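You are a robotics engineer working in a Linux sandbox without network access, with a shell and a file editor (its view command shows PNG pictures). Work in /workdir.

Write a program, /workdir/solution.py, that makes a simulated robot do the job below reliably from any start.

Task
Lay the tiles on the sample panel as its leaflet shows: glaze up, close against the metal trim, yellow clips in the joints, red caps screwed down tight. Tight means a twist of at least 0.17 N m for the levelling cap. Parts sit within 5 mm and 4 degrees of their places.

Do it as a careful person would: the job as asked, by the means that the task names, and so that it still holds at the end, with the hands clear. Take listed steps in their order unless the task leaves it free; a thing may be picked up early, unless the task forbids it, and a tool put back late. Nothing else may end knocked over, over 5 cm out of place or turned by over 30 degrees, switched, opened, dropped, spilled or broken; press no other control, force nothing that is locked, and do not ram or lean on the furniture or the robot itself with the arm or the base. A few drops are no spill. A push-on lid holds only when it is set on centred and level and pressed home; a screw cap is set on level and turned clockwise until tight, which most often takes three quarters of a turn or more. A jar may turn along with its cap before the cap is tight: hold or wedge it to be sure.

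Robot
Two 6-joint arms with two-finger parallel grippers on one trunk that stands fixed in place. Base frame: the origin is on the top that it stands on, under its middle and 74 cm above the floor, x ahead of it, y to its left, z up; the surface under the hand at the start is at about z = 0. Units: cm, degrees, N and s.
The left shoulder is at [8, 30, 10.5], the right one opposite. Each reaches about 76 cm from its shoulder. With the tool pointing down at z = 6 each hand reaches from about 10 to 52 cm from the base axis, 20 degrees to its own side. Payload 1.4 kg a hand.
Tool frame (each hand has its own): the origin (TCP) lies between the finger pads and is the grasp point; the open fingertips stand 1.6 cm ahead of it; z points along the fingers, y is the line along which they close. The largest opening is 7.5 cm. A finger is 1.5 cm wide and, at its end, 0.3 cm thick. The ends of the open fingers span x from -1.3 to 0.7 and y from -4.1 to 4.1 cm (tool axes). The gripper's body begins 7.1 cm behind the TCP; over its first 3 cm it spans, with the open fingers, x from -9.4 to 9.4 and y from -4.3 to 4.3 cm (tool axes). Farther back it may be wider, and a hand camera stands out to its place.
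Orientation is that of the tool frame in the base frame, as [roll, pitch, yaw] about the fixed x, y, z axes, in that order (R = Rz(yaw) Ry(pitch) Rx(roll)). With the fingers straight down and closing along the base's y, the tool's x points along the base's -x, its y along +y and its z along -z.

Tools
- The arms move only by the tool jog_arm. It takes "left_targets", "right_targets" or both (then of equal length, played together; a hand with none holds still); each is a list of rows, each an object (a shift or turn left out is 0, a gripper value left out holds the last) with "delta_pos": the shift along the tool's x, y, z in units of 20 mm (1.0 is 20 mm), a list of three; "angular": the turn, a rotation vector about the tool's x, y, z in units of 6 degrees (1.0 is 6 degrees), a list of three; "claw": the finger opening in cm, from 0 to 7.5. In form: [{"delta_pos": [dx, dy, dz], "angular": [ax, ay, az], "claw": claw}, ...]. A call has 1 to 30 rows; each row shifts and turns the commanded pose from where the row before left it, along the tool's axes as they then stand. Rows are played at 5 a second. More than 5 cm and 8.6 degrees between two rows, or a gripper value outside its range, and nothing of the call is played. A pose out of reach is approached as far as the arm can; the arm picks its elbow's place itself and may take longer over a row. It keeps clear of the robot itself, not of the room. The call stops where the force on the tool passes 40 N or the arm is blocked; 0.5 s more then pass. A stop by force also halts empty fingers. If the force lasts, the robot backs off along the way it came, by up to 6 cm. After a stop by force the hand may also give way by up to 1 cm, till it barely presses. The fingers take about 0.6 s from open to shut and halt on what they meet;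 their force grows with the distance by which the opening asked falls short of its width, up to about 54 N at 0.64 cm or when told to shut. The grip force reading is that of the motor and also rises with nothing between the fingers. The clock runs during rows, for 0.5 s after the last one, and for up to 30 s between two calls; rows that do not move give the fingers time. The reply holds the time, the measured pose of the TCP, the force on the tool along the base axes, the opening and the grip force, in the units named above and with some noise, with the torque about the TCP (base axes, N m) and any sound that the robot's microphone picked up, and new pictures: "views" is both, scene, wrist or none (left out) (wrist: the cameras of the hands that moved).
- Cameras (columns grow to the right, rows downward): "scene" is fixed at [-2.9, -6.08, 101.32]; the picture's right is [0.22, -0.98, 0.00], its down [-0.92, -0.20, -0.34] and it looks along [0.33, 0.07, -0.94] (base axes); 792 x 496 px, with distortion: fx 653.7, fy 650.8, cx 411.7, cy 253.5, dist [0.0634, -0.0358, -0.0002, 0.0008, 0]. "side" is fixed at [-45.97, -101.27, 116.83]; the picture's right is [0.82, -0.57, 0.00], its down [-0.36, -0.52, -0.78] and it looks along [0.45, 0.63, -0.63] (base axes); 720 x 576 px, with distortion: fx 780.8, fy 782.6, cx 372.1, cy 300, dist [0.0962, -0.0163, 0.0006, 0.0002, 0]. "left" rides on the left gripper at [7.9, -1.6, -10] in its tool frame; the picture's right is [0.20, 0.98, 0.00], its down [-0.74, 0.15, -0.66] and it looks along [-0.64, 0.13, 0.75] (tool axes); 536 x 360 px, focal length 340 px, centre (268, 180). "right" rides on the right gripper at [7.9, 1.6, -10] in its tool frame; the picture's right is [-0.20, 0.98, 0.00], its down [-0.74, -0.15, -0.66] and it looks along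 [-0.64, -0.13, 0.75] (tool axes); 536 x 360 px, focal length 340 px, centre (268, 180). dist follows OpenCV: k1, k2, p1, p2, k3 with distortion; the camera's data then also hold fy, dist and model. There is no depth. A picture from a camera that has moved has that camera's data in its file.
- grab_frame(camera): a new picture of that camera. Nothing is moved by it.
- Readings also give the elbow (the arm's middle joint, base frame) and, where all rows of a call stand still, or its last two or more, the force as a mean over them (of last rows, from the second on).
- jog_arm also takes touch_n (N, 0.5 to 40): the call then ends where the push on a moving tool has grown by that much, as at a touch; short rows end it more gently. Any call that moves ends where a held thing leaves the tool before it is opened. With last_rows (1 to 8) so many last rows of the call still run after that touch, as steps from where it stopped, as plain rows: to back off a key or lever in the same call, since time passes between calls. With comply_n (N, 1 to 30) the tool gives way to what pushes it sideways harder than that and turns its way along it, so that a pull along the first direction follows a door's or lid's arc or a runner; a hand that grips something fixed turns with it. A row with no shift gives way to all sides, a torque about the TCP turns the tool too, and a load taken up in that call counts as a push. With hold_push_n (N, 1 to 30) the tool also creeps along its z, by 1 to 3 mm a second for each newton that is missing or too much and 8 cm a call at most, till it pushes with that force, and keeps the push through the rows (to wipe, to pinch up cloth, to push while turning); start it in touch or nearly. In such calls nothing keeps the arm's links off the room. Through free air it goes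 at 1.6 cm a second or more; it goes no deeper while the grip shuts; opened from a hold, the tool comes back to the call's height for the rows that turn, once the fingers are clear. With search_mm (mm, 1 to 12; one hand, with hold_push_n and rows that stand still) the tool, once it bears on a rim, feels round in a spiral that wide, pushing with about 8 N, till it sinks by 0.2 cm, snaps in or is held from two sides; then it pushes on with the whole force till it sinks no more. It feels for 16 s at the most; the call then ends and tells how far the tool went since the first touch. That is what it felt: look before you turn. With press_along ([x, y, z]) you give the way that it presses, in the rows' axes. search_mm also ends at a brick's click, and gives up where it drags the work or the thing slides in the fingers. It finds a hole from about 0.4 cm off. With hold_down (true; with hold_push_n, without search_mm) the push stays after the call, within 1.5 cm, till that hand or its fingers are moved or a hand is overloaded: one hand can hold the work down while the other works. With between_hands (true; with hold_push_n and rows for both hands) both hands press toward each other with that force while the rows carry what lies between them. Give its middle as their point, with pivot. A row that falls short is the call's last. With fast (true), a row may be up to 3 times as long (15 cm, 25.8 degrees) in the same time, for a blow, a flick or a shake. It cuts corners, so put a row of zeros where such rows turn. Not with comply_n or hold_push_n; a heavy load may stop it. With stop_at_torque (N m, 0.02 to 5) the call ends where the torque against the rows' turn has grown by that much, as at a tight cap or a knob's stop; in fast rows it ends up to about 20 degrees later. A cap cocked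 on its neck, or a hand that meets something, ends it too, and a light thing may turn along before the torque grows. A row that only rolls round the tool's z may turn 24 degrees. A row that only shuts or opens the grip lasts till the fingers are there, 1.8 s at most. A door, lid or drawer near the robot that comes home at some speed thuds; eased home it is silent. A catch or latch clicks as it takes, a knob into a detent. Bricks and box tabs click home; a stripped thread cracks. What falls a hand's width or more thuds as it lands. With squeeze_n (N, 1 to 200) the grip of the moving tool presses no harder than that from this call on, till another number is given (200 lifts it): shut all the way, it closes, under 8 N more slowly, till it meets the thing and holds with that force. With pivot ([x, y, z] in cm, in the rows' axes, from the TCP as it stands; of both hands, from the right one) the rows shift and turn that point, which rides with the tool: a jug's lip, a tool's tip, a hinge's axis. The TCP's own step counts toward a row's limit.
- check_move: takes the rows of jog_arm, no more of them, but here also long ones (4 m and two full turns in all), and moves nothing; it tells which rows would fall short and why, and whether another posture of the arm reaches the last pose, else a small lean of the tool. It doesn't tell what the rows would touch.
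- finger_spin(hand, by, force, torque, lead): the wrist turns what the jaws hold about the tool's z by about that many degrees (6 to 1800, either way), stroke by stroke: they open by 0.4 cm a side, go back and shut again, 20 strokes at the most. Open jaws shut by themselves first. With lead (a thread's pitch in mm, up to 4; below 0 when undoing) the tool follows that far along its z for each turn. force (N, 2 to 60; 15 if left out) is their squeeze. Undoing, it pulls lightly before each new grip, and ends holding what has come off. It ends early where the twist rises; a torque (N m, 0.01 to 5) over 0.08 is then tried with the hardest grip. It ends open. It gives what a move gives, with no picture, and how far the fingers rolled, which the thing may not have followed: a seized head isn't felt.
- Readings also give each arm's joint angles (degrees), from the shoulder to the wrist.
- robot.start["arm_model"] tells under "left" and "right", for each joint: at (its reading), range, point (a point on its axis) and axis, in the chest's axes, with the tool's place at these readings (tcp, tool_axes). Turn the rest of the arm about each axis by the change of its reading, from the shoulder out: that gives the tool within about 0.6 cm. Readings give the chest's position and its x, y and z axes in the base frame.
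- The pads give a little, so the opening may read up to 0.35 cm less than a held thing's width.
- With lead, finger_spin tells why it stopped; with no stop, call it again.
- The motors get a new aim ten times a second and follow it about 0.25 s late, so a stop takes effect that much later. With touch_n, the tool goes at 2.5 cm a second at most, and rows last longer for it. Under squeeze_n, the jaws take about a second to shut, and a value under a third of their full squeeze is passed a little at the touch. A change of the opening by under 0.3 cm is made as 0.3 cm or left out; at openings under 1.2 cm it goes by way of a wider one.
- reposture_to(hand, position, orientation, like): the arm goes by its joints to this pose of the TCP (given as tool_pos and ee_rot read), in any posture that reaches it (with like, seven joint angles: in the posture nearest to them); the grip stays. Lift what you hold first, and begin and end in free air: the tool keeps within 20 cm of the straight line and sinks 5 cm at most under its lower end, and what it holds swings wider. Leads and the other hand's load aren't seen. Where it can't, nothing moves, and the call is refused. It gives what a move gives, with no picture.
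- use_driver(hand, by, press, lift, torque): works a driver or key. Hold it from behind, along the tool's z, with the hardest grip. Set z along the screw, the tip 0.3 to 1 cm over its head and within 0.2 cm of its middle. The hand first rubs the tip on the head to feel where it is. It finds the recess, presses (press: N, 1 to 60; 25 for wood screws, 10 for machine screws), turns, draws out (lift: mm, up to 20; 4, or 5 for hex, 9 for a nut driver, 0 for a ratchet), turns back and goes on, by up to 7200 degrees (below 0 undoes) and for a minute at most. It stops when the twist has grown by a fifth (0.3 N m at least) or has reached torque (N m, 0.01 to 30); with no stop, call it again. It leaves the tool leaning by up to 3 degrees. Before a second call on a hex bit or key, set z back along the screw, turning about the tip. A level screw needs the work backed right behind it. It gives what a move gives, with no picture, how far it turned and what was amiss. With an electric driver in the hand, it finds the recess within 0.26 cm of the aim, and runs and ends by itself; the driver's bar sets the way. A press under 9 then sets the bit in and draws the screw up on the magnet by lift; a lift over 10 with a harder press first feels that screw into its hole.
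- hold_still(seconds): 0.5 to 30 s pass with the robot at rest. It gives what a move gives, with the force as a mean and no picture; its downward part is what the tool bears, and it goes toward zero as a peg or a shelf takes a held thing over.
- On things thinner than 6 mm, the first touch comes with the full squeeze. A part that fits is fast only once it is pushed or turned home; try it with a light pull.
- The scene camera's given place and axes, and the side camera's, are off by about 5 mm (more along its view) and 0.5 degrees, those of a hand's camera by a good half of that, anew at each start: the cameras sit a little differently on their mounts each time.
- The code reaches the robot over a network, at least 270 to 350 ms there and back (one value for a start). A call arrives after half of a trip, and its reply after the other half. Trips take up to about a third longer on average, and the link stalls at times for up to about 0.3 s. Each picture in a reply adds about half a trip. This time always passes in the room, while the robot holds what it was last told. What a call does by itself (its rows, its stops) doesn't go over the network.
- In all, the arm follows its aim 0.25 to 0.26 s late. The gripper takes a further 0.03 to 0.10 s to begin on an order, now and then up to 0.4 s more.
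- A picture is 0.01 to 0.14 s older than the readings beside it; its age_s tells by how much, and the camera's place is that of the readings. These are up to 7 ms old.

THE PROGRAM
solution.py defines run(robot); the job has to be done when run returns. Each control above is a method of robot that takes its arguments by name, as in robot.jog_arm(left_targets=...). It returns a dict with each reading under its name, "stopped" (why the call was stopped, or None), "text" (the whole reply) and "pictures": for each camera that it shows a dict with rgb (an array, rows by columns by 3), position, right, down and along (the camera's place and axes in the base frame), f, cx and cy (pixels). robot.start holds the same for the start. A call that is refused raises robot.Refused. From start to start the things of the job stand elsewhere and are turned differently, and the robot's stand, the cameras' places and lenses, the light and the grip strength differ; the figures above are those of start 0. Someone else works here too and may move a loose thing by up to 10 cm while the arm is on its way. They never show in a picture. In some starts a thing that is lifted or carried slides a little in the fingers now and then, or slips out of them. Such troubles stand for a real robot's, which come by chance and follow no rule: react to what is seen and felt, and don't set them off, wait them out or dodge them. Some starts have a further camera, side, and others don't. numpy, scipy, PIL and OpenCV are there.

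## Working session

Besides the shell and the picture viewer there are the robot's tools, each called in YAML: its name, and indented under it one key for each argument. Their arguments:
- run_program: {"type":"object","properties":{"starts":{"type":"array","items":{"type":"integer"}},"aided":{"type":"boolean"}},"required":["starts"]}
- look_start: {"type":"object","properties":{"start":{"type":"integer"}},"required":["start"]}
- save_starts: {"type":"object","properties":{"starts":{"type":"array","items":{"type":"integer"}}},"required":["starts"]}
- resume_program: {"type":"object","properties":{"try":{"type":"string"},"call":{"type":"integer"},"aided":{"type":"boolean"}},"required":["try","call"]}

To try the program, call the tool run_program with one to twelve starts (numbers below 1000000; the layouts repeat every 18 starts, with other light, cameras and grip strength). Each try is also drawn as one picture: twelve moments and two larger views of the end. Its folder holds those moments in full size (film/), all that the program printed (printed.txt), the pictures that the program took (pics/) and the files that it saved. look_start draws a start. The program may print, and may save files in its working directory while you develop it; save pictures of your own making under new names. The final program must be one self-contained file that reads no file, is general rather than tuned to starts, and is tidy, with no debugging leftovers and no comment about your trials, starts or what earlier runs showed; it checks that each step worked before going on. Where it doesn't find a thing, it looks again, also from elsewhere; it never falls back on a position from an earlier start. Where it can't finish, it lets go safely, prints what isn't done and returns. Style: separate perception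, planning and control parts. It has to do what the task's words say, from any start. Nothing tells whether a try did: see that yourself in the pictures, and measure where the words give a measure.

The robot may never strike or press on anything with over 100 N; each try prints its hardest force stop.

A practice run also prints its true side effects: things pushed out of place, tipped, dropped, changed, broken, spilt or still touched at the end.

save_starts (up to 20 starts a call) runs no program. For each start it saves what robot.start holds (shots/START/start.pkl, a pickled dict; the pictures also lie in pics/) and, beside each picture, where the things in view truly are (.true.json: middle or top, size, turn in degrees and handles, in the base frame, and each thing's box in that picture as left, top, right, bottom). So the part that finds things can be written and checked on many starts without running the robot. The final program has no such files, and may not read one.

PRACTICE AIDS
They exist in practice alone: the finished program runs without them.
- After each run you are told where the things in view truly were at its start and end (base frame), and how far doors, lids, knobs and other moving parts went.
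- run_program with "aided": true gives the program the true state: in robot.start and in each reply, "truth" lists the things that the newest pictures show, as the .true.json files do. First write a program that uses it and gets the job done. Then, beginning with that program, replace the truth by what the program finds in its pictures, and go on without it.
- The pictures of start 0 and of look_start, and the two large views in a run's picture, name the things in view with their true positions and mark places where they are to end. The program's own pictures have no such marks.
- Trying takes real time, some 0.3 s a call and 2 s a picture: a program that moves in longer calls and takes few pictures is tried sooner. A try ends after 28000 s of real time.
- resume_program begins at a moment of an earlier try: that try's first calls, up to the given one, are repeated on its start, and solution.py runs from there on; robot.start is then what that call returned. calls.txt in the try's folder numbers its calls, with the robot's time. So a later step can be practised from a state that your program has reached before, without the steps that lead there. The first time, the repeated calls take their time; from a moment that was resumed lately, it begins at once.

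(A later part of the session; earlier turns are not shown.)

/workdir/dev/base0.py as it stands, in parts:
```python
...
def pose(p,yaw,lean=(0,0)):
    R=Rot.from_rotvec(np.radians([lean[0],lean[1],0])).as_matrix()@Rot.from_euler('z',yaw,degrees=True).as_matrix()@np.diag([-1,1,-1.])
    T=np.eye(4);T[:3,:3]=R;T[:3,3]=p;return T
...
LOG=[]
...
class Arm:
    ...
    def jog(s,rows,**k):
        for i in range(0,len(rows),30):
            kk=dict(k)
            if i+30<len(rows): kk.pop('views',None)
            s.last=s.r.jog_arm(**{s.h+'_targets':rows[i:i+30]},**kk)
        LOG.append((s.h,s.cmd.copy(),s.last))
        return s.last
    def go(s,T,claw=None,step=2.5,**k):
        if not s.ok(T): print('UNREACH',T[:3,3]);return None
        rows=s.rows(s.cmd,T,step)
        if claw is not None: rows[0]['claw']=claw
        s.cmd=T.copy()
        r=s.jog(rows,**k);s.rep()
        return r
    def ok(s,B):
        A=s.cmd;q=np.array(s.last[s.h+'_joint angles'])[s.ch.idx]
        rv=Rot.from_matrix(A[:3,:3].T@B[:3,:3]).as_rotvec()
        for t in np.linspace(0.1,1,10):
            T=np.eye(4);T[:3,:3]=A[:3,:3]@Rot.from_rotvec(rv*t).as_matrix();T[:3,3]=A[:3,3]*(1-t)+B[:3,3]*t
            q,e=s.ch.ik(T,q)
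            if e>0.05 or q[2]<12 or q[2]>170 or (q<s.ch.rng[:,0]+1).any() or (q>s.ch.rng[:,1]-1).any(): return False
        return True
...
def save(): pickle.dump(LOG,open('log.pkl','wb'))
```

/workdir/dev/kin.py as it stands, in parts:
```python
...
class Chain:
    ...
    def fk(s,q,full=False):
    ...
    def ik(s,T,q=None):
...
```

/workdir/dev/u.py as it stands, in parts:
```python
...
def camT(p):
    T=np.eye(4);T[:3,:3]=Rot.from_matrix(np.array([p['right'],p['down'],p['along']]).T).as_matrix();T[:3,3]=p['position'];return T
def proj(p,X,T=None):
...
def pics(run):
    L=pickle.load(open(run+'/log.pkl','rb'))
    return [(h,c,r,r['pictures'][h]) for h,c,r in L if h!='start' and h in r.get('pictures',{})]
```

View /workdir/dev/m.png

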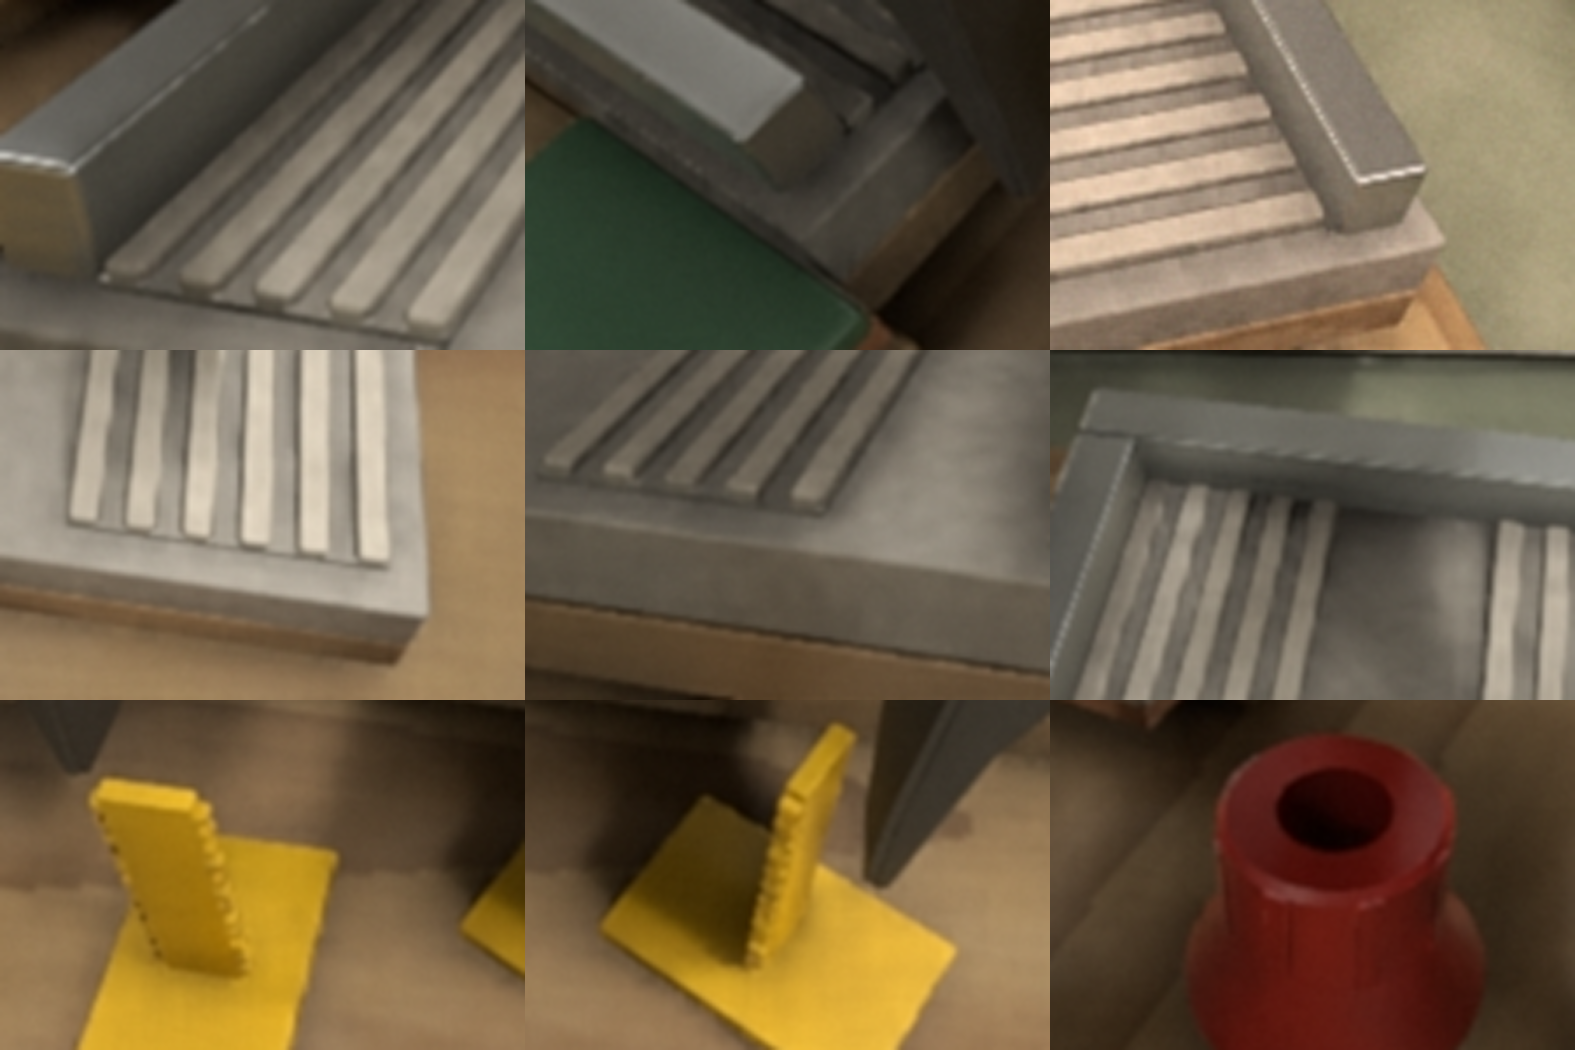

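```bash
cd /workdir/dev; cat > ba.py <<'E'
from u import *
from scipy.optimize import least_squares
from scipy.ndimage import gaussian_filter1d
import sys
ORG=np.array([47.5,25.0,0])
G=dict(zr=3.35,zs=3.1,zt=4.4,w=0.36,ue=-18.3,un=-19.0,uo=1.0,vo=1.0,vr=-32.0,tl=-18.1,tr=-31.9,uo2=1.0,vo2=1.0)
RV=np.r_[np.linspace(-0.5,-3.3,5),np.linspace(-6.3,-9.3,5),np.linspace(-12.3,-18.65,8),np.linspace(-21.65,-24.7,5),np.linspace(-27.7,-31.4,6)]
def samp(im,uv):
    sh=uv.shape[:-1];uv=uv.reshape(-1,2).astype(np.float32)-0.5
    n=len(uv);pad=(-n)%1000;uv=np.vstack([uv,np.zeros((pad,2),np.float32)]).reshape(-1,1000,2)
    o=cv2.remap(im,uv[...,0],uv[...,1],cv2.INTER_LINEAR,borderMode=cv2.BORDER_CONSTANT,borderValue=0)
    return o.reshape((-1,)+im.shape[2:])[:n].reshape(sh+im.shape[2:])
def prep(p,mask):
    g=np.log(p['rgb'].astype(np.float32).mean(2)+8);p['g']=cv2.GaussianBlur(g,(0,0),0.6);p['free']=mask.astype(np.float32)
    p['lg']=cv2.GaussianBlur(np.log(p['rgb'].astype(np.float32)+8),(0,0),0.6)
def coarse(p,T):
    T=T.copy();H,W=p['g'].shape
    v,u=np.mgrid[0:H,0:W];ray=np.dstack([(u+.5-p['cx'])/p['f'],(v+.5-p['cy'])/p['f'],np.ones((H,W))])
    def inpanel(T,m):
        rw=ray@T[:3,:3].T;t=(G['zr']-T[2,3])/np.minimum(rw[...,2],-1e-3);X=T[:3,3]+rw*t[...,None]-ORG
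        return (X[...,0]<-m)&(X[...,0]>-18.3+m)&(X[...,1]<2)&(X[...,1]>-33)&(p['free']>0)
    m=inpanel(T,1.0)
    g=cv2.GaussianBlur(p['g'],(0,0),1);gx=cv2.Sobel(g,5,1,0)/8;gy=cv2.Sobel(g,5,0,1)/8
    a,b,c=[cv2.GaussianBlur(x,(0,0),2.5) for x in(gx*gx,gx*gy,gy*gy)]
    th=0.5*np.arctan2(2*b,a-c);coh=np.hypot(a-c,2*b)
    s=m&(coh>1e-4)&(coh>0.8*(a+c))
    r=ray[s];t=np.c_[-np.sin(th[s]),np.cos(th[s]),np.zeros(s.sum())];n=np.cross(r,t);n/=np.linalg.norm(n,axis=1)[:,None]
    d=T[0,:3].copy()
    for sg in (0.1,0.07,0.04,0.02,0.02,0.01,0.01):
        w=1/(1+(n@d/sg)**2)**2;e=np.linalg.eigh((n*w[:,None]).T@n)[1][:,0];d=e*np.sign(e@d)
    dw=T[:3,:3]@d;Rc=Rot.from_rotvec(np.cross(dw,[1,0,0])).as_matrix()
    piv=T[:3,3]+T[:3,2]*12.7
    T[:3,:3]=Rc@T[:3,:3];T[:3,3]=piv+Rc@(T[:3,3]-piv)
    m=inpanel(T,1.0);rw=ray[m]@T[:3,:3].T;phi=np.arctan2(rw[:,1],-rw[:,2])
    k=((phi+1.6)/0.001).astype(int);cnt=np.bincount(k,minlength=3200);prof=np.bincount(k,p['g'][m],3200)
    cnt=gaussian_filter1d(cnt.astype(float),1.5);prof=gaussian_filter1d(prof,1.5)/np.maximum(cnt,1e-6);ok=cnt>3
    lanes=np.concatenate([np.array([-.7,0,.7])+c for c in(-4.8,-10.8,-20.15,-26.2)])
    vs=np.r_[RV,lanes];cv,cz=T[1,3]-ORG[1],T[2,3]-G['zr']
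    best=(-1e9,)
    dv,dz=np.meshgrid(np.arange(-2.5,2.5,.08),np.arange(-2,2,.12));dv=dv.ravel();dz=dz.ravel()
    pv=piv-T[:3,3]
    for roll in np.radians(np.arange(-7,7.1,.5)):
        Rr=Rot.from_rotvec([roll,0,0]).as_matrix();o=pv-Rr@pv
        I=[];O=1
        for off in(0,-.37,.37):
            kk=np.clip(((np.arctan2(vs[None]+off-(cv+o[1]+dv)[:,None],(cz+o[2]+dz)[:,None])-roll+1.6)/0.001).astype(int),0,3199);I.append(prof[kk]);O=O*ok[kk]
        r=np.minimum(I[0]-I[1],I[0]-I[2]);sc=(np.clip(r[:,:29],-.1,.1)*O[:,:29]).sum(1)-(np.clip(np.abs(I[0]-I[1])+np.abs(I[0]-I[2]),0,.1)[:,29:]*O[:,29:]).sum(1)
        i=sc.argmax()
        if sc[i]>best[0]:best=(sc[i],Rr,o+[0,dv[i],dz[i]])
    T[:3,:3]=best[1]@T[:3,:3];T[:3,3]+=best[2]
    # u
    res=[]
    dus=np.arange(-3,3,.05)
    for du in dus:
        T2=T.copy();T2[0,3]+=du;s=0
        for uu,sg in((G['ue'],1),(-0.1,-1)):
            def con(u):
                o=[]
                for off in(0,-.37,.37):
                    uv=proj(p,np.c_[np.full(29,u),RV+off,np.full(29,G['zr'])]+ORG,T2);o.append((samp(p['g'],uv),samp(p['free'],uv)>.99))
                return np.clip(np.minimum(o[0][0]-o[1][0],o[0][0]-o[2][0]),0,.1),o[0][1]&o[1][1]&o[2][1]
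            a,oa=con(uu+sg*.25);b,ob=con(uu-sg*.25);s+=((a-b)*oa*ob).sum()
        res.append(s)
    T[0,3]+=dus[np.argmax(gaussian_filter1d(res,2))]
    return T,best[0],max(res)
def model(G,RV):
    # list of (A,B,kind) ; kind 1: bright on the left of A->B seen from above, 0: any
    E=[];zr,zs,zt,w=G['zr'],G['zs'],G['zt'],G['w']/2
    for v in RV:
        E+=[([-17.8,v-w,zr],[-1,v-w,zr],1,10),([-1,v+w,zr],[-17.8,v+w,zr],1,10),([G['ue'],v+.1,zr],[G['ue'],v-.1,zr],1,1),([G.get('uf',-.1),v-.1,zr],[G.get('uf',-.1),v+.1,zr],1,1)]
    E+=[([0,-.5,zt],[0,-31.5,zt],0,40),([G['uo'],.5,zt],[G['uo'],-31.5,zt],0,40),([-.5,0,zt],[-17.6,0,zt],0,25),([.5,G['vo'],zt],[-17.6,G['vo'],zt],0,25),
        ([G['un'],.5,zs],[G['un'],-31.5,zs],0,40),([-18.5,G['vr'],zs],[-.5,G['vr'],zs],0,25),([G['tl'],.2,zt],[G['tl'],.8,zt],0,2),([.2,G['tr'],zt],[.8,G['tr'],zt],0,2)]
    for c in(-4.8,-10.8,-20.15,-26.2):E.append(([0,c-.8,zs],[0,c+.8,zs],0,4))
    P=[];D=[];K=[];I=[]
    for i,(a,b,k,n) in enumerate(E):
        a=np.array(a);b=np.array(b);t=(np.arange(n)+.5)/n
        P.append(a+t[:,None]*(b-a));D.append(np.tile((b-a)/np.linalg.norm(b-a),(n,1)));K+=[k]*n;I+=[i]*n
    return np.vstack(P)+ORG,np.vstack(D),np.array(K),np.array(I)
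def measure(p,T,M,rng):
    P,D,K,I=M;uv=proj(p,P,T);t=proj(p,P+.01*D,T)-uv;t/=np.linalg.norm(t,axis=1)[:,None]+1e-12;n=np.c_[t[:,1],-t[:,0]]
    o=np.arange(-rng-1,rng+1.01,.5);S=uv[:,None,None]+o[None,:,None,None]*n[:,None,None]+np.array([-1.5,0,1.5])[None,None,:,None]*t[:,None,None]
    pr=samp(p['lg'],S).mean(2);ok=(samp(p['free'],S)>.99).all((1,2))&(((P-T[:3,3])@T[:3,2])>2)
    sc=np.linalg.norm(proj(p,P+.1*np.cross([0,0,1],D),T)-uv,axis=1)*10
    ok&=(K==0)|(np.abs(((proj(p,P+.1*np.cross([0,0,1],D),T)-uv)*n).sum(1))*10>9)
    g=pr[:,2:]-pr[:,:-2];g=np.where(K[:,None]==1,g.mean(2),np.linalg.norm(g,axis=2)/1.7)
    j=np.clip((g*np.exp(-.5*(o[1:-1]/rng)**2)).argmax(1),1,g.shape[1]-2);r=np.arange(len(j))
    a,b,c=g[r,j-1],g[r,j],g[r,j+1];ok&=(b>=a)&(b>=c)&(b>.015)
    d=o[1:-1][j]+.25*(a-c)/np.minimum(a-2*b+c,-1e-9)
    return np.where(ok)[0],(uv+d[:,None]*n)[ok],n[ok]
def step(T,x):
    T2=T.copy();T2[:3,:3]=Rot.from_rotvec(x[3:]*.05).as_matrix()@T[:3,:3];T2[:3,3]+=x[:3];return T2
def fit(p,T,M,rngs=(5,4,3,2.5,2)):
    for rng in rngs:
        i,q,n=measure(p,T,M,rng)
        s=least_squares(lambda x:((proj(p,M[0][i],step(T,x))-q)*n).sum(1),np.zeros(6),loss='cauchy',f_scale=rng/4);T=step(T,s.x)
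    return T,len(i),np.median(np.abs(s.fun))
def draw(p,T,M,sc=2):
    im=cv2.resize(p['rgb'][...,::-1],None,fx=sc,fy=sc,interpolation=cv2.INTER_CUBIC)
    for a,b in zip(proj(p,M[0]-.1*M[1],T),proj(p,M[0]+.1*M[1],T)):
        if np.abs(a).max()<2000 and np.abs(b).max()<2000:cv2.line(im,tuple(((a*sc-.5)*16).astype(int)),tuple(((b*sc-.5)*16).astype(int)),(0,0,255),1,cv2.LINE_AA,4)
    return im[::-1,::-1]
def masks(P):
    o={}
    for h in('left','right'):
        mx=np.percentile([p['rgb'].mean(2) for hh,c,r,p in P if hh==h],75,axis=0)
        m=cv2.morphologyEx((mx<112).astype(np.uint8),cv2.MORPH_OPEN,np.ones((3,3)));n,l=cv2.connectedComponents(m)
        m=np.isin(l,[x for x in np.unique(l[-3]) if x]).astype(np.uint8)
        o[h]=cv2.dilate(m,np.ones((7,7)))==0
    return o
if __name__=='__main__':
    P=pics('../runs/004_start0');mk=masks(P);M=model(G,RV);out=[]
    for k,(h,c,r,p) in enumerate(P):
        prep(p,mk[h]);T0=camT(p)
        try:T1,s1,s2=coarse(p,T0);T,n,e=fit(p,T1,M)
        except Exception as ex:print(k,'fail');continue
        tcp=np.array(r[h+'_tool_pos']);A=T@np.linalg.inv(T0)
        print(k,h,'%.2f %.2f'%(s1,s2),n,'%.2f'%e,'dtcp',A[:3,:3]@tcp+A[:3,3]-tcp,'rot',np.degrees(Rot.from_matrix(A[:3,:3]).as_rotvec()))
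        out.append((k,T))
    pickle.dump(out,open('ba0.pkl','wb'))
E
time python3 ba.py
```

```text
0 left 1.33 0.58 194 0.17 dtcp [0.46 0.15 0.17] rot [ 1.33  1.38 -2.09]
1 left 1.32 0.84 267 0.18 dtcp [0.35 0.31 0.15] rot [ 1.47  1.09 -2.  ]
2 left 1.32 1.67 266 0.19 dtcp [-0.05  0.34  0.21] rot [ 1.81  0.11 -1.15]
3 left 1.63 0.76 241 0.11 dtcp [0.62 0.18 0.21] rot [ 1.38  1.08 -2.26]
4 left 1.80 1.85 262 0.18 dtcp [0.49 0.36 0.17] rot [ 1.94  1.21 -1.91]
5 left 1.83 1.19 256 0.20 dtcp [0.76 0.45 0.15] rot [ 1.93  1.3  -2.07]
6 left 1.63 2.20 354 0.12 dtcp [0.92 0.28 0.27] rot [ 1.33  1.15 -1.99]
7 left 1.14 1.72 252 0.19 dtcp [0.55 0.62 0.32] rot [ 2.67  0.09 -1.8 ]
8 left 1.06 2.08 208 0.22 dtcp [ 0.52  0.5  -0.01] rot [ 2.12  0.21 -1.91]
9 left 0.60 1.00 131 0.18 dtcp [ 0.76  0.69 -0.36] rot [ 1.95 -0.54 -1.59]
10 left 1.99 3.08 316 0.17 dtcp [ 0.34  0.39 -0.12] rot [ 2.55 -0.04 -2.34]
11 left 1.48 1.67 184 0.16 dtcp [ 0.42  0.46 -0.23] rot [ 3.09  0.73 -1.78]
12 left 2.02 1.82 408 0.16 dtcp [0.54 0.44 0.07] rot [ 2.14  0.74 -2.14]
13 left 1.64 2.03 343 0.19 dtcp [ 0.17  0.68 -0.33] rot [ 3.59  0.55 -1.23]
14 left 1.47 1.54 256 0.15 dtcp [0.27 0.44 0.07] rot [ 1.8   0.68 -2.08]
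15 left 1.00 0.91 165 0.14 dtcp [0.44 0.15 0.07] rot [ 1.4   1.03 -2.28]
16 left 0.56 1.11 148 0.21 dtcp [0.16 0.2  0.32] rot [-1.58  1.72 -2.28]
17 left 0.77 0.64 132 0.12 dtcp [0.08 0.38 0.24] rot [-1.23  1.6  -1.91]
18 left 1.38 0.65 271 0.18 dtcp [0.62 0.34 0.22] rot [ 1.63  1.02 -2.13]
19 left 2.14 2.44 352 0.15 dtcp [ 0.36  0.32 -0.12] rot [ 1.7   0.63 -1.64]
20 left 0.75 0.83 129 0.34 dtcp [-0.07  0.13 -0.43] rot [-1.2   0.61 -1.24]
21 left 0.00 0.00 0 nan dtcp [-2.67 -2.67 -2.09] rot [ -6.69 -29.86  29.41]
22 right 1.49 0.39 52 0.29 dtcp [-0.47 -0.19  1.8 ] rot [-1.9  -3.21 -0.47]
23 right 1.74 0.66 232 0.21 dtcp [-0.23  0.25  0.03] rot [ 1.58 -2.41  0.03]
24 right 1.69 1.60 247 0.17 dtcp [-0.02  0.37  0.01] rot [ 1.57 -2.06  0.05]
25 right 1.50 2.33 228 0.21 dtcp [0.39 0.25 0.07] rot [ 1.76 -1.56  0.72]
26 right 0.75 0.97 136 0.30 dtcp [ 0.56  0.68 -0.28] rot [ 2.61 -1.55  1.2 ]
27 right 0.98 1.08 221 0.29 dtcp [-0.29  0.62 -0.22] rot [ 2.06 -2.47 -0.5 ]
28 right 1.39 2.13 258 0.17 dtcp [-0.56  0.65 -0.08] rot [ 1.78 -2.15  0.6 ]
29 right 1.52 0.69 140 0.19 dtcp [-0.22  0.53  0.14] rot [ 1.46 -1.54  0.6 ]
30 right 0.94 1.39 193 0.21 dtcp [-0.42  0.65  0.03] rot [ 1.37 -2.71  0.7 ]
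31 right 2.12 1.73 291 0.17 dtcp [-0.2   0.53 -0.02] rot [ 1.84 -1.23  0.03]
32 right 2.11 3.18 344 0.18 dtcp [-0.77  0.51  0.02] rot [ 1.85 -1.47  0.45]
numpy/_core/fromnumeric.py:3860: RuntimeWarning: Mean of empty slice.
  return _methods._mean(a, axis=axis, dtype=dtype,
numpy/_core/_methods.py:144: RuntimeWarning: invalid value encountered in scalar divide
  ret = ret.dtype.type(ret / rcount)

real	0m7.598s
user	0m8.901s
sys	0m0.343s
```

```bash
cd /workdir/dev; cat > ba2.py <<'E'
from ba import *
P=pics('../runs/004_start0');mk=masks(P)
Ts={k:T for k,T in pickle.load(open('ba0.pkl','rb')) if k not in(21,22,20)}
for h,c,r,p in P:prep(p,mk[h])
G['uf']=-.1
keys=['zr','zs','w','ue','uf','un','uo','vo','vr','tl','tr'];ks=list(Ts)
for it in range(5):
    M=model(G,RV);ms={k:measure(P[k][3],Ts[k],M,[5,4,3,2.5,2][it]) for k in ks}
    g0=np.r_[[G[a] for a in keys],RV];ng=len(g0)
    def mk_(g):return model({**G,**dict(zip(keys,g[:len(keys)]))},g[len(keys):])[0]
    for inner in range(6):
        X=mk_(g0);dX=[(mk_(g0+1e-4*np.eye(ng)[j])-X)/1e-4 for j in range(ng)]
        N=ng+6*len(ks);H=np.zeros((N,N));b=np.zeros(N);allr=[]
        for a,k in enumerate(ks):
            i,q,n=ms[k];p=P[k][3];f=lambda X,T:((proj(p,X,T)-q)*n).sum(1)
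            r=f(X[i],Ts[k]);J=np.zeros((len(i),N))
            for j in range(ng):J[:,j]=(f(X[i]+1e-4*dX[j][i],Ts[k])-r)/1e-4
            for j in range(6):J[:,ng+6*a+j]=(f(X[i],step(Ts[k],1e-4*np.eye(6)[j]))-r)/1e-4
            w=1/(1+(r/.6)**2);H+=J.T@(J*w[:,None]);b+=J.T@(w*r);allr.append(r)
        e=np.zeros(N);e[keys.index('vo')]=1;e[keys.index('vr')]=-1;H+=1e8*np.outer(e,e);b+=1e8*e*(g0[keys.index('vo')]-g0[keys.index('vr')]-33)*0
        # scale gauge: pitch between columns kept
        x=-np.linalg.solve(H+1e-3*np.eye(N),b);g0=g0+x[:ng]
        for a,k in enumerate(ks):Ts[k]=step(Ts[k],x[ng+6*a:ng+6*a+6])
    G.update(dict(zip(keys,g0)));RV=g0[len(keys):]
    print({k:round(float(G[k]),3) for k in keys},np.median(np.abs(np.concatenate(allr))))
print(RV,np.diff(RV))
pickle.dump((G,RV,Ts),open('ba1.pkl','wb'))
M=model(G,RV)
cv2.imwrite('m.png',np.vstack([np.hstack([draw(P[k][3],Ts[k],M,1.5) for k in kk]) for kk in((1,10),(25,28))]))
E
python3 ba2.py
```

```text
{'zr': 3.498, 'zs': 3.185, 'w': 0.361, 'ue': -18.367, 'uf': -0.111, 'un': -18.873, 'uo': 1.006, 'vo': 0.98, 'vr': -32.02, 'tl': -18.263, 'tr': -31.729} 0.2091439315267103
{'zr': 3.47, 'zs': 3.178, 'w': 0.361, 'ue': -18.251, 'uf': -0.089, 'un': -18.759, 'uo': 1.004, 'vo': 1.019, 'vr': -31.981, 'tl': -18.228, 'tr': -31.669} 0.18043355558309604
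{'zr': 3.465, 'zs': 3.182, 'w': 0.36, 'ue': -18.22, 'uf': -0.086, 'un': -18.736, 'uo': 1.009, 'vo': 1.02, 'vr': -31.98, 'tl': -18.214, 'tr': -31.657} 0.15728834189772556
{'zr': 3.466, 'zs': 3.187, 'w': 0.36, 'ue': -18.218, 'uf': -0.085, 'un': -18.735, 'uo': 1.011, 'vo': 1.021, 'vr': -31.979, 'tl': -18.214, 'tr': -31.659} 0.14487523966782068
{'zr': 3.465, 'zs': 3.182, 'w': 0.359, 'ue': -18.221, 'uf': -0.083, 'un': -18.736, 'uo': 1.009, 'vo': 1.019, 'vr': -31.981, 'tl': -18.217, 'tr': -31.667} 0.13606643704125124
[ -0.28  -0.98  -1.68  -2.4   -3.11  -6.13  -6.89  -7.65  -8.41  -9.17 -12.18 -13.1  -14.01 -14.91 -15.82 -16.73 -17.63 -18.55 -21.56 -22.32 -23.08 -23.84 -24.6  -27.62 -28.35 -29.09 -29.82 -30.55
 -31.29] [-0.7  -0.71 -0.71 -0.72 -3.02 -0.76 -0.76 -0.76 -0.76 -3.01 -0.92 -0.91 -0.9  -0.9  -0.91 -0.91 -0.91 -3.01 -0.76 -0.76 -0.76 -0.76 -3.02 -0.74 -0.73 -0.73 -0.73 -0.74]
```

View /workdir/dev/m.png

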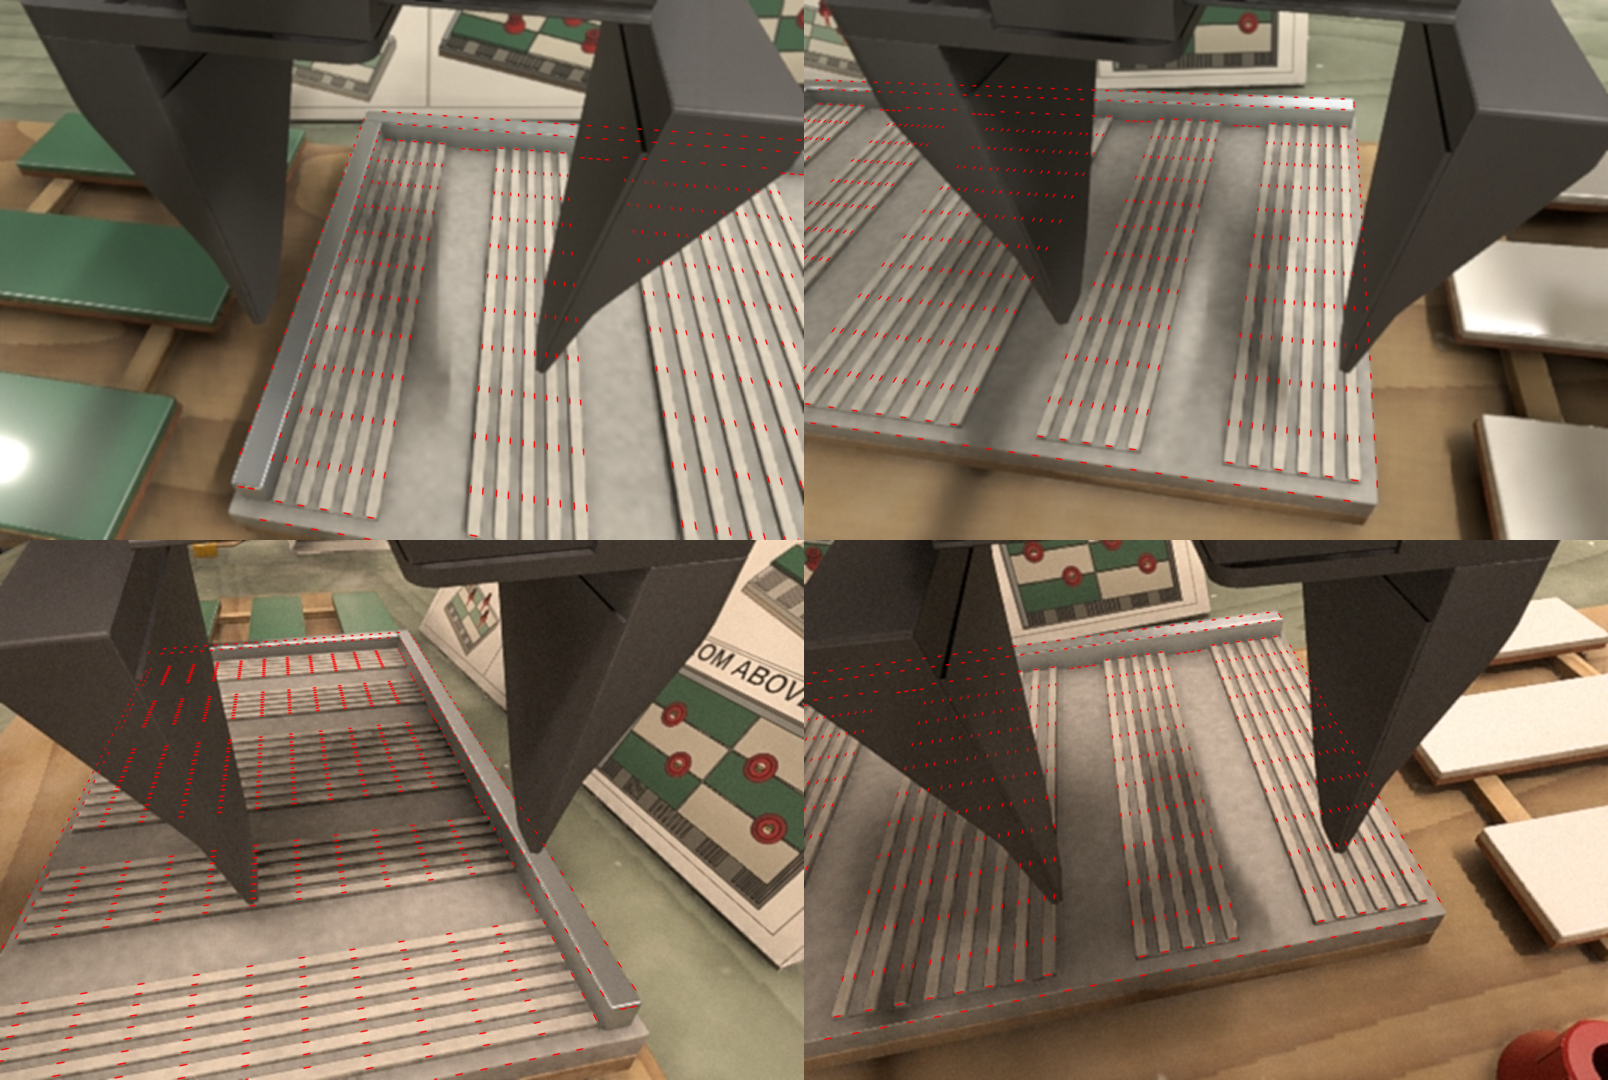

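```bash
cd /workdir/dev
cat > kfit.py <<'E'
from u import *
from kin import Chain
from scipy.optimize import least_squares
L=pickle.load(open('../runs/004_start0/log.pkl','rb'));st=L[0][2]
P=pics('../runs/004_start0');G,RV,Ts=pickle.load(open('ba1.pkl','rb'))
ORG=np.array([47.5,25.0,4.4]);O2=np.array([47.2,24.8,4.4])
def rp(r,h):
    T=np.eye(4);T[:3,:3]=Rot.from_euler('xyz',r[h+'_ee_rot'],degrees=True).as_matrix();T[:3,3]=r[h+'_tool_pos'];return T
for hand in('left','right'):
    ch=Chain(st,hand);Ms=[np.linalg.inv(rp(r,h))@camT(p) for h,c,r,p in P if h==hand]
    M=np.eye(4);M[:3,3]=np.mean([m[:3,3] for m in Ms],0);M[:3,:3]=Rot.from_matrix([m[:3,:3] for m in Ms]).mean().as_matrix()
    with np.printoptions(precision=4):print(M,np.std([m[:3,3] for m in Ms],0))
    for k,T in Ts.items():
        h,c,r,p=P[k]
        if h!=hand:continue
        T=T.copy();T[:3,3]=(T[:3,3]-ORG)*.992+O2
        q=np.array(r[h+'_joint angles'])[ch.idx];qr,e=ch.ik(camT(p)@np.linalg.inv(M),q)
        qt,e=ch.ik(T@np.linalg.inv(M),q)
        C,Pt,A=ch.fk(qr,True);com=(C@[-3,0,-10,1])[:3]
        tau=[np.cross(com-Pt[j],[0,0,-1])@A[j] for j in range(6)]
        print(k,np.round(q),'fk %.2f'%np.abs(qr-q).max(),qt-qr,np.round(tau[1:],1))
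E
python3 kfit.py
```

```text
[[  0.2023  -0.7388  -0.6429   7.8159]
 [  0.9793   0.1523   0.1331  -1.6522]
 [ -0.0004  -0.6565   0.7543 -10.0582]
 [  0.       0.       0.       1.    ]] [0.0354 0.0626 0.0195]
0 [ 9. 22. 78. 81. 90.  9.] fk 0.15 [ 0.61  1.57 -2.71  2.65  1.28 -1.39] [33.7 23.7 -1.4  0.2 -0. ]
1 [16. 12. 99. 69. 90. 16.] fk 0.13 [ 0.36  1.55 -2.35  2.53  1.25 -1.63] [29.4 23.6 -1.4  0.4 -0. ]
2 [ 22.  12.  99.  69.  90. -23.] fk 0.13 [ 0.13  1.4  -2.17  2.54  1.22 -1.69] [29.2 23.7 -1.3 -0.5 -0. ]
3 [ 20.  27.  79.  74.  90. -25.] fk 0.20 [ 0.45  1.22 -2.39  2.48  1.26 -1.65] [36.  24.1 -1.1 -0.6  0. ]
4 [ 24.  28.  78.  74.  90. -66.] fk 0.35 [ 0.13  1.54 -2.66  2.99  1.47 -1.67] [37.  24.6 -0.6 -1.3 -0. ]
5 [ 30.  12.  99.  69.  90. -60.] fk 0.31 [-0.12  1.55 -2.23  2.76  1.32 -2.13] [29.8 24.2 -0.8 -1.2 -0. ]
6 [ 38.  22.  85.  85. 105. -51.] fk 0.31 [-0.11  1.44 -2.25  2.26  1.19 -1.99] [31.4 21.4 -3.8 -2.7 -0. ]
7 [ 43.  25.  82.  74.  90. -47.] fk 0.27 [-0.34  1.36 -2.09  2.6   1.45 -2.28] [35.4 24.2 -1.  -1.  -0. ]
8 [ 35.  38.  61.  75.  82. -54.] fk 0.56 [ 0.01  1.84 -3.16  3.31  1.54 -2.2 ] [41.9 25.8  0.6 -0.2  0. ]
9 [ 48.  39.  58.  71.  80. -40.] fk 0.43 [-0.69  0.2   0.66  0.01  0.78 -2.41] [43.6 26.8  1.7  0.2 -0. ]
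10 [48. 39. 61. 80. 90. 47.] fk 0.25 [ 0.08  2.7  -4.11  3.57  1.77 -2.19] [40.8 24.2 -1.   1.   0. ]
11 [39. 40. 59. 64. 92. 39.] fk 0.17 [ 0.09  2.56 -4.33  4.16  1.47 -2.23] [45.2 28.4  3.3  0.7 -0.2]
12 [34. 24. 76. 79. 90. 34.] fk 0.21 [ 0.19  2.   -2.96  2.84  1.61 -1.93] [34.9 24.  -1.2  0.8  0. ]
13 [ 45.  -9. 126.  37. 114.  39.] fk 0.12 [-0.31  1.63 -1.2   1.63  1.27 -2.56] [25.5 29.7  5.1 -1.7  0. ]
14 [27. 15. 95. 70. 90. 66.] fk 0.16 [ 0.05  1.73 -2.55  2.45  1.61 -1.98] [31.4 24.5 -0.5  1.3  0. ]
15 [11. 24. 83. 73. 90. 51.] fk 0.19 [ 0.53  1.71 -2.88  2.54  1.36 -1.74] [35.1 24.3 -0.9  1.   0. ]
16 [ 6. 18. 92. 71. 90. 86.] fk 0.20 [ 0.38  2.09 -3.3   3.12  0.94 -1.84] [33.1 24.8 -0.2  1.4  0. ]
17 [  8.   4. 108.  68.  90.  78.] fk 0.18 [-0.2   1.67 -2.29  2.33  0.48 -2.08] [26.6 24.5 -0.5  1.3  0. ]
18 [ 29.  28.  72.  86. 103.  50.] fk 0.18 [ 0.1   1.89 -3.09  1.84  1.3  -1.8 ] [35.2 22.6 -2.6 -0.4  0.3]
19 [13. 16. 94. 64. 66. 34.] fk 0.12 [ 0.34  1.51 -2.43  2.61  1.63 -1.55] [32.5 25.2  0.1  3.4 -0.5]
[[ -0.2036  -0.7383  -0.643    7.8104]
 [  0.979   -0.154   -0.1332   1.6912]
 [ -0.0007  -0.6567   0.7542 -10.0674]
 [  0.       0.       0.       1.    ]] [0.0534 0.0494 0.0265]
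23 [41. 32. 69. 79. 90. -4.] fk 0.12 [ 0.69 -2.51  3.53 -3.63  0.01  0.44] [37.8 23.8 -1.4 -0.1 -0. ]
24 [ 47.  33.  71.  77.  90. -42.] fk 0.30 [ 0.59 -1.66  2.43 -3.19 -0.06  0.29] [38.4 24.1 -1.1 -0.9 -0. ]
25 [ 37.  41.  56.  77.  82. -52.] fk 0.35 [ 0.45 -2.23  3.57 -3.73 -0.03 -0.11] [43.  25.7  0.7 -0.2  0. ]
26 [ 41.  43.  53.  62.  68. -45.] fk 0.37 [ 0.58 -2.35  3.99 -3.9   0.42 -0.07] [47.2 29.1  4.1  1.4  0. ]
27 [ 52.  34.  69.  61.  78. -37.] fk 0.45 [ 0.81 -1.61  2.8  -3.46  0.36  0.26] [42.8 28.1  2.9  0.6  0. ]
28 [47. 33. 70. 77. 90. 46.] fk 0.06 [ 1.29 -2.29  3.32 -3.6  -0.02  0.77] [38.6 24.2 -1.   1.  -0. ]
29 [39. 34. 68. 67. 99. 38.] fk 0.15 [ 1.06 -2.6   3.88 -3.45 -0.02  0.52] [41.6 27.   1.8 -0.2 -0. ]
30 [38. 32. 72. 76. 90. 58.] fk 0.16 [ 1.29 -2.71  3.81 -3.95  0.21  0.66] [38.4 24.5 -0.8  1.2  0. ]
31 [ 53.  33.  63.  72. 106.  21.] fk 0.15 [ 0.91 -1.94  3.1  -3.1  -0.04  0.95] [41.1 26.6  1.6 -1.3  0.2]
32 [ 60.  23.  85.  53. 102.  28.] fk 0.17 [ 1.31 -1.32  1.93 -2.4   0.43  0.77] [38.7 28.5  3.3 -0.7  0. ]
```

```bash
cd /workdir/dev; cat > kfit2.py <<'E'
from u import *
from kin import Chain
from scipy.optimize import least_squares
L=pickle.load(open('../runs/004_start0/log.pkl','rb'));st=L[0][2]
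P=pics('../runs/004_start0');G,RV,Ts=pickle.load(open('ba1.pkl','rb'))
ORG=np.array([47.5,25.0,4.4]);O2=np.array([47.2,24.8,4.4])
def rp(r,h):
    T=np.eye(4);T[:3,:3]=Rot.from_euler('xyz',r[h+'_ee_rot'],degrees=True).as_matrix();T[:3,3]=r[h+'_tool_pos'];return T
def X(x):
    T=np.eye(4);T[:3,3]=x[:3];T[:3,:3]=Rot.from_rotvec(np.radians(x[3:])).as_matrix();return T
def lg(T):return np.r_[T[:3,3],np.degrees(Rot.from_matrix(T[:3,:3]).as_rotvec())]
inv=np.linalg.inv
for hand in('left','right'):
    ch=Chain(st,hand);D=[]
    for k,T in Ts.items():
        h,c,r,p=P[k]
        if h!=hand or k==9:continue
        T=T.copy();T[:3,3]=(T[:3,3]-ORG)*.992+O2
        q=np.array(r[h+'_joint angles'])[ch.idx]
        D.append((k,q,rp(r,h),camT(p),T))
    M=inv(D[0][2])@D[0][3]
    for k,q,W,C,T in D[:8]:print(k,'fk-read',lg(inv(W)@ch.fk(q)),'cam-read',lg(inv(W)@C@inv(M)))
    def res(x,use):
        o=[]
        for k,q,W,C,T in D:
            F,Pt,A=ch.fk(q,True);com=(F@[-3,0,-10,1])[:3]
            tau=np.array([np.cross(com-Pt[j],[0,0,-1])@A[j] for j in range(6)])
            dq=x[:6]+use[0]*x[6:12]*(tau-[0,35,24,0,0,0])/10
            Tt=ch.fk(q+dq)@inv(F)@W@X(x[12:18])
            Tt[:3,3]+=x[18:21]
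            Tm=T@inv(M)
            o.append(np.r_[Tm[:3,3]-Tt[:3,3],.22*np.degrees(Rot.from_matrix(Tm[:3,:3]@Tt[:3,:3].T).as_rotvec())])
        return np.r_[np.ravel(o),x*.03*np.r_[[.3]*6,[1]*6,[3]*6,[1]*3]]
    for use in((0,),(1,)):
        s=least_squares(res,np.zeros(21),args=(use,));r=s.fun[:-21].reshape(-1,6)/[1,1,1,.22,.22,.22]
        print(use,'off',s.x[:6],'comp',s.x[6:12],'mount',s.x[12:18],'base',s.x[18:],'\n rms',r.std(0))
    for d,rr in zip(D,r):print(d[0],rr)
E
python3 kfit2.py
```

```text
0 fk-read [-0.    0.   -0.   -0.04 -0.08 -0.  ] cam-read [ 0.  0.  0. -0.  0. -0.]
1 fk-read [ 0.02 -0.02 -0.04  0.04 -0.05 -0.  ] cam-read [ 0.   -0.03 -0.02  0.06  0.02 -0.03]
2 fk-read [ 0.02  0.   -0.03 -0.    0.   -0.  ] cam-read [-0.01  0.01 -0.    0.1   0.05  0.01]
3 fk-read [-0.01 -0.01 -0.02  0.03 -0.08  0.  ] cam-read [-0.02  0.03  0.05  0.1   0.06 -0.  ]
4 fk-read [ 0.02 -0.05 -0.    0.04  0.01 -0.  ] cam-read [ 0.06  0.06 -0.01  0.06  0.05 -0.06]
5 fk-read [ 0.01  0.   -0.02 -0.07  0.02 -0.  ] cam-read [ 0.01  0.12  0.01  0.04  0.05 -0.04]
6 fk-read [ 0.02 -0.04  0.01  0.05  0.06  0.03] cam-read [ 0.06  0.08  0.02  0.13  0.09 -0.01]
7 fk-read [ 0.02 -0.01 -0.06 -0.05  0.04 -0.  ] cam-read [ 0.04  0.1   0.02  0.07  0.1  -0.03]
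(0,) off [ 0.33  0.17  0.21  1.59  1.32 -1.69] comp [-0. -0.  0. -0. -0. -0.] mount [ 0.1  -0.11 -0.3   0.01 -0.06  0.01] base [ 0.85 -0.16 -0.02] 
 rms [0.05 0.07 0.1  0.35 0.21 0.17]
(1,) off [ 0.25 -0.17 -0.01  2.03  1.35 -1.76] comp [-0.    0.21  0.14  0.88  0.68  0.51] mount [ 0.11 -0.13 -0.05  0.04  0.1   0.02] base [ 0.88 -0.24 -0.04] 
 rms [0.04 0.06 0.08 0.28 0.21 0.16]
0 [-0.02 -0.01  0.07 -0.06 -0.28  0.05]
1 [-0.03  0.02  0.05 -0.11  0.08  0.07]
2 [-0.03  0.02  0.04 -0.11  0.19  0.2 ]
3 [ 0.   -0.13  0.06 -0.27 -0.41 -0.05]
4 [-0.04  0.05  0.09  0.14 -0.04  0.29]
5 [ 0.05 -0.   -0.01  0.18  0.34  0.07]
6 [-0.02 -0.03 -0.1   0.03  0.18  0.21]
7 [ 0.08  0.08 -0.07  0.18  0.02  0.12]
8 [ 0.01 -0.03  0.04  0.11 -0.2  -0.1 ]
10 [-0.04 -0.08 -0.21  0.48 -0.14 -0.26]
11 [-0.03 -0.03  0.03  0.17 -0.16 -0.26]
12 [-0.01 -0.01 -0.08  0.3  -0.07 -0.09]
13 [ 0.1   0.03 -0.12  0.34 -0.11 -0.09]
14 [ 0.04  0.04 -0.01  0.15 -0.25  0.  ]
15 [ 0.03 -0.05  0.05 -0.09 -0.41 -0.21]
16 [-0.   -0.06  0.1  -0.39  0.18 -0.14]
17 [-0.05  0.12  0.08 -0.83  0.19  0.22]
18 [-0.03  0.02 -0.02 -0.01 -0.19  0.12]
19 [-0.01  0.07  0.    0.06 -0.06  0.15]
23 fk-read [ 0.04  0.03 -0.03  0.01 -0.01 -0.1 ] cam-read [ 0.  0. -0.  0.  0. -0.]
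24 fk-read [ 0.03  0.01 -0.03  0.03 -0.05 -0.  ] cam-read [-0.06 -0.07  0.03 -0.01 -0.08  0.02]
25 fk-read [ 0.02 -0.02 -0.06  0.06  0.    0.06] cam-read [-0.08 -0.08  0.04 -0.02 -0.01  0.05]
26 fk-read [ 0.   -0.02  0.01 -0.02  0.03 -0.  ] cam-read [-0.07 -0.08  0.08 -0.08 -0.01 -0.  ]
27 fk-read [ 0.02 -0.02  0.02 -0.04 -0.   -0.  ] cam-read [-0.07 -0.11  0.04 -0.05 -0.02  0.  ]
28 fk-read [ 0.02  0.03 -0.03 -0.04 -0.12 -0.  ] cam-read [0.08 0.01 0.04 0.01 0.   0.02]
29 fk-read [ 0.05  0.02 -0.   -0.02  0.05 -0.04] cam-read [ 0.04  0.04  0.   -0.05  0.03  0.09]
30 fk-read [-0.04 -0.01 -0.07 -0.   -0.08  0.1 ] cam-read [ 0.1  -0.01 -0.01  0.03  0.07  0.05]
(0,) off [ 0.21 -0.42 -0.05 -1.95  0.02 -0.21] comp [-0.  0. -0. -0. -0. -0.] mount [ 0.35 -0.24 -0.12 -0.1   0.08  0.01] base [-0.74  0.25 -0.34] 
 rms [0.04 0.03 0.06 0.18 0.18 0.16]
(1,) off [ 0.06 -0.27  0.04 -2.31 -0.03 -0.36] comp [ 0.   -0.03  0.24  0.63  0.92  0.46] mount [ 0.4  -0.24  0.22 -0.07  0.1   0.01] base [-0.88  0.25  0.16] 
 rms [0.03 0.03 0.05 0.07 0.11 0.17]
23 [ 0.03 -0.04  0.05 -0.01 -0.11 -0.17]
24 [ 0.01 -0.01 -0.06  0.01  0.05 -0.14]
25 [ 0.    0.03 -0.01  0.05  0.07  0.1 ]
26 [-0.01 -0.04  0.04 -0.05 -0.09  0.17]
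27 [-0.02  0.02 -0.09 -0.07 -0.04  0.07]
28 [-0.04  0.01 -0.02 -0.02  0.03  0.08]
29 [-0.07  0.06  0.07  0.1   0.11  0.07]
30 [ 0.02 -0.05  0.05 -0.01 -0.25  0.16]
31 [ 0.05  0.01 -0.06  0.05  0.1  -0.41]
32 [ 0.02  0.01  0.03 -0.16 -0.1   0.  ]
```

```bash
cd /workdir
cat dev/base0.py > solution.py; cat >> solution.py <<'E'
def run(robot):
    L=Arm(robot,'left');R=Arm(robot,'right')
    LOG.append(('start',None,robot.start))
    L.rep=R.rep=lambda:None
    def sweep(A):
        for w in (7.5,5,2.5,1,0):
            r=A.jog([{'claw':w},{},{}],views='wrist');print(w,r[A.h+'_grip_width'],r[A.h+'_grasp_force'],r['time'])
        A.jog([{'claw':7.5},{}])
    L.go(pose([34,12,10],0));sweep(L)
    L.go(pose([46,-1,10],0,(-15,-20)),views='wrist')
    L.go(pose([51,-3,8],0,(-15,-25)),views='wrist')
    L.go(pose([40,10,10],0,(0,-10)))
    for p,yaw,lean in [([28,22,9],0,(0,0)),([24,22,8],0,(0,0)),([22.5,22,7.5],0,(0,-25)),([24,23,7.5],-28,(0,0)),([24,23,7.5],-100,(0,0)),([24,24,7.5],-90,(-25,0)),([24,24,7.5],-20,(0,0)),([24,23,7.5],62,(0,0)),([24,24,8],20,(0,0))]:
        r=L.go(pose(p,yaw,lean),views='wrist')
    L.go(pose([34,20,9],-30));L.go(pose([38,20,8],-90))
    T0=L.cmd.copy()
    for ax in range(3):
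        for d in (.1,.2,.3,.4,.5,.4,.3,.2,.1,0):
            T=T0.copy();T[ax,3]+=d;r=L.go(T);print(ax,d,np.array(r['left_tool_pos'])-T0[:3,3],r['left_ee_rot'],r['left_joint angles'])
    L.go(pose([32,35,12],0))
    R.go(pose([32,-3,10],10));sweep(R)
    for p,yaw,lean in [([26,-6,9],30,(0,0)),([23,-8.5,7],30,(0,0)),([21,-8.5,6.5],0,(0,-30)),([23,-8.5,7],0,(0,0)),([23,-8.5,7],90,(0,0)),([23,-7.5,7],90,(-20,0)),([24,-17,7],0,(0,-25)),([27,-13,7],30,(0,-10)),([30,-18,7],90,(0,0)),([38,-18,7],90,(0,0))]:
        r=R.go(pose(p,yaw,lean),views='wrist')
    save()
E
```

```text
(no output)
```

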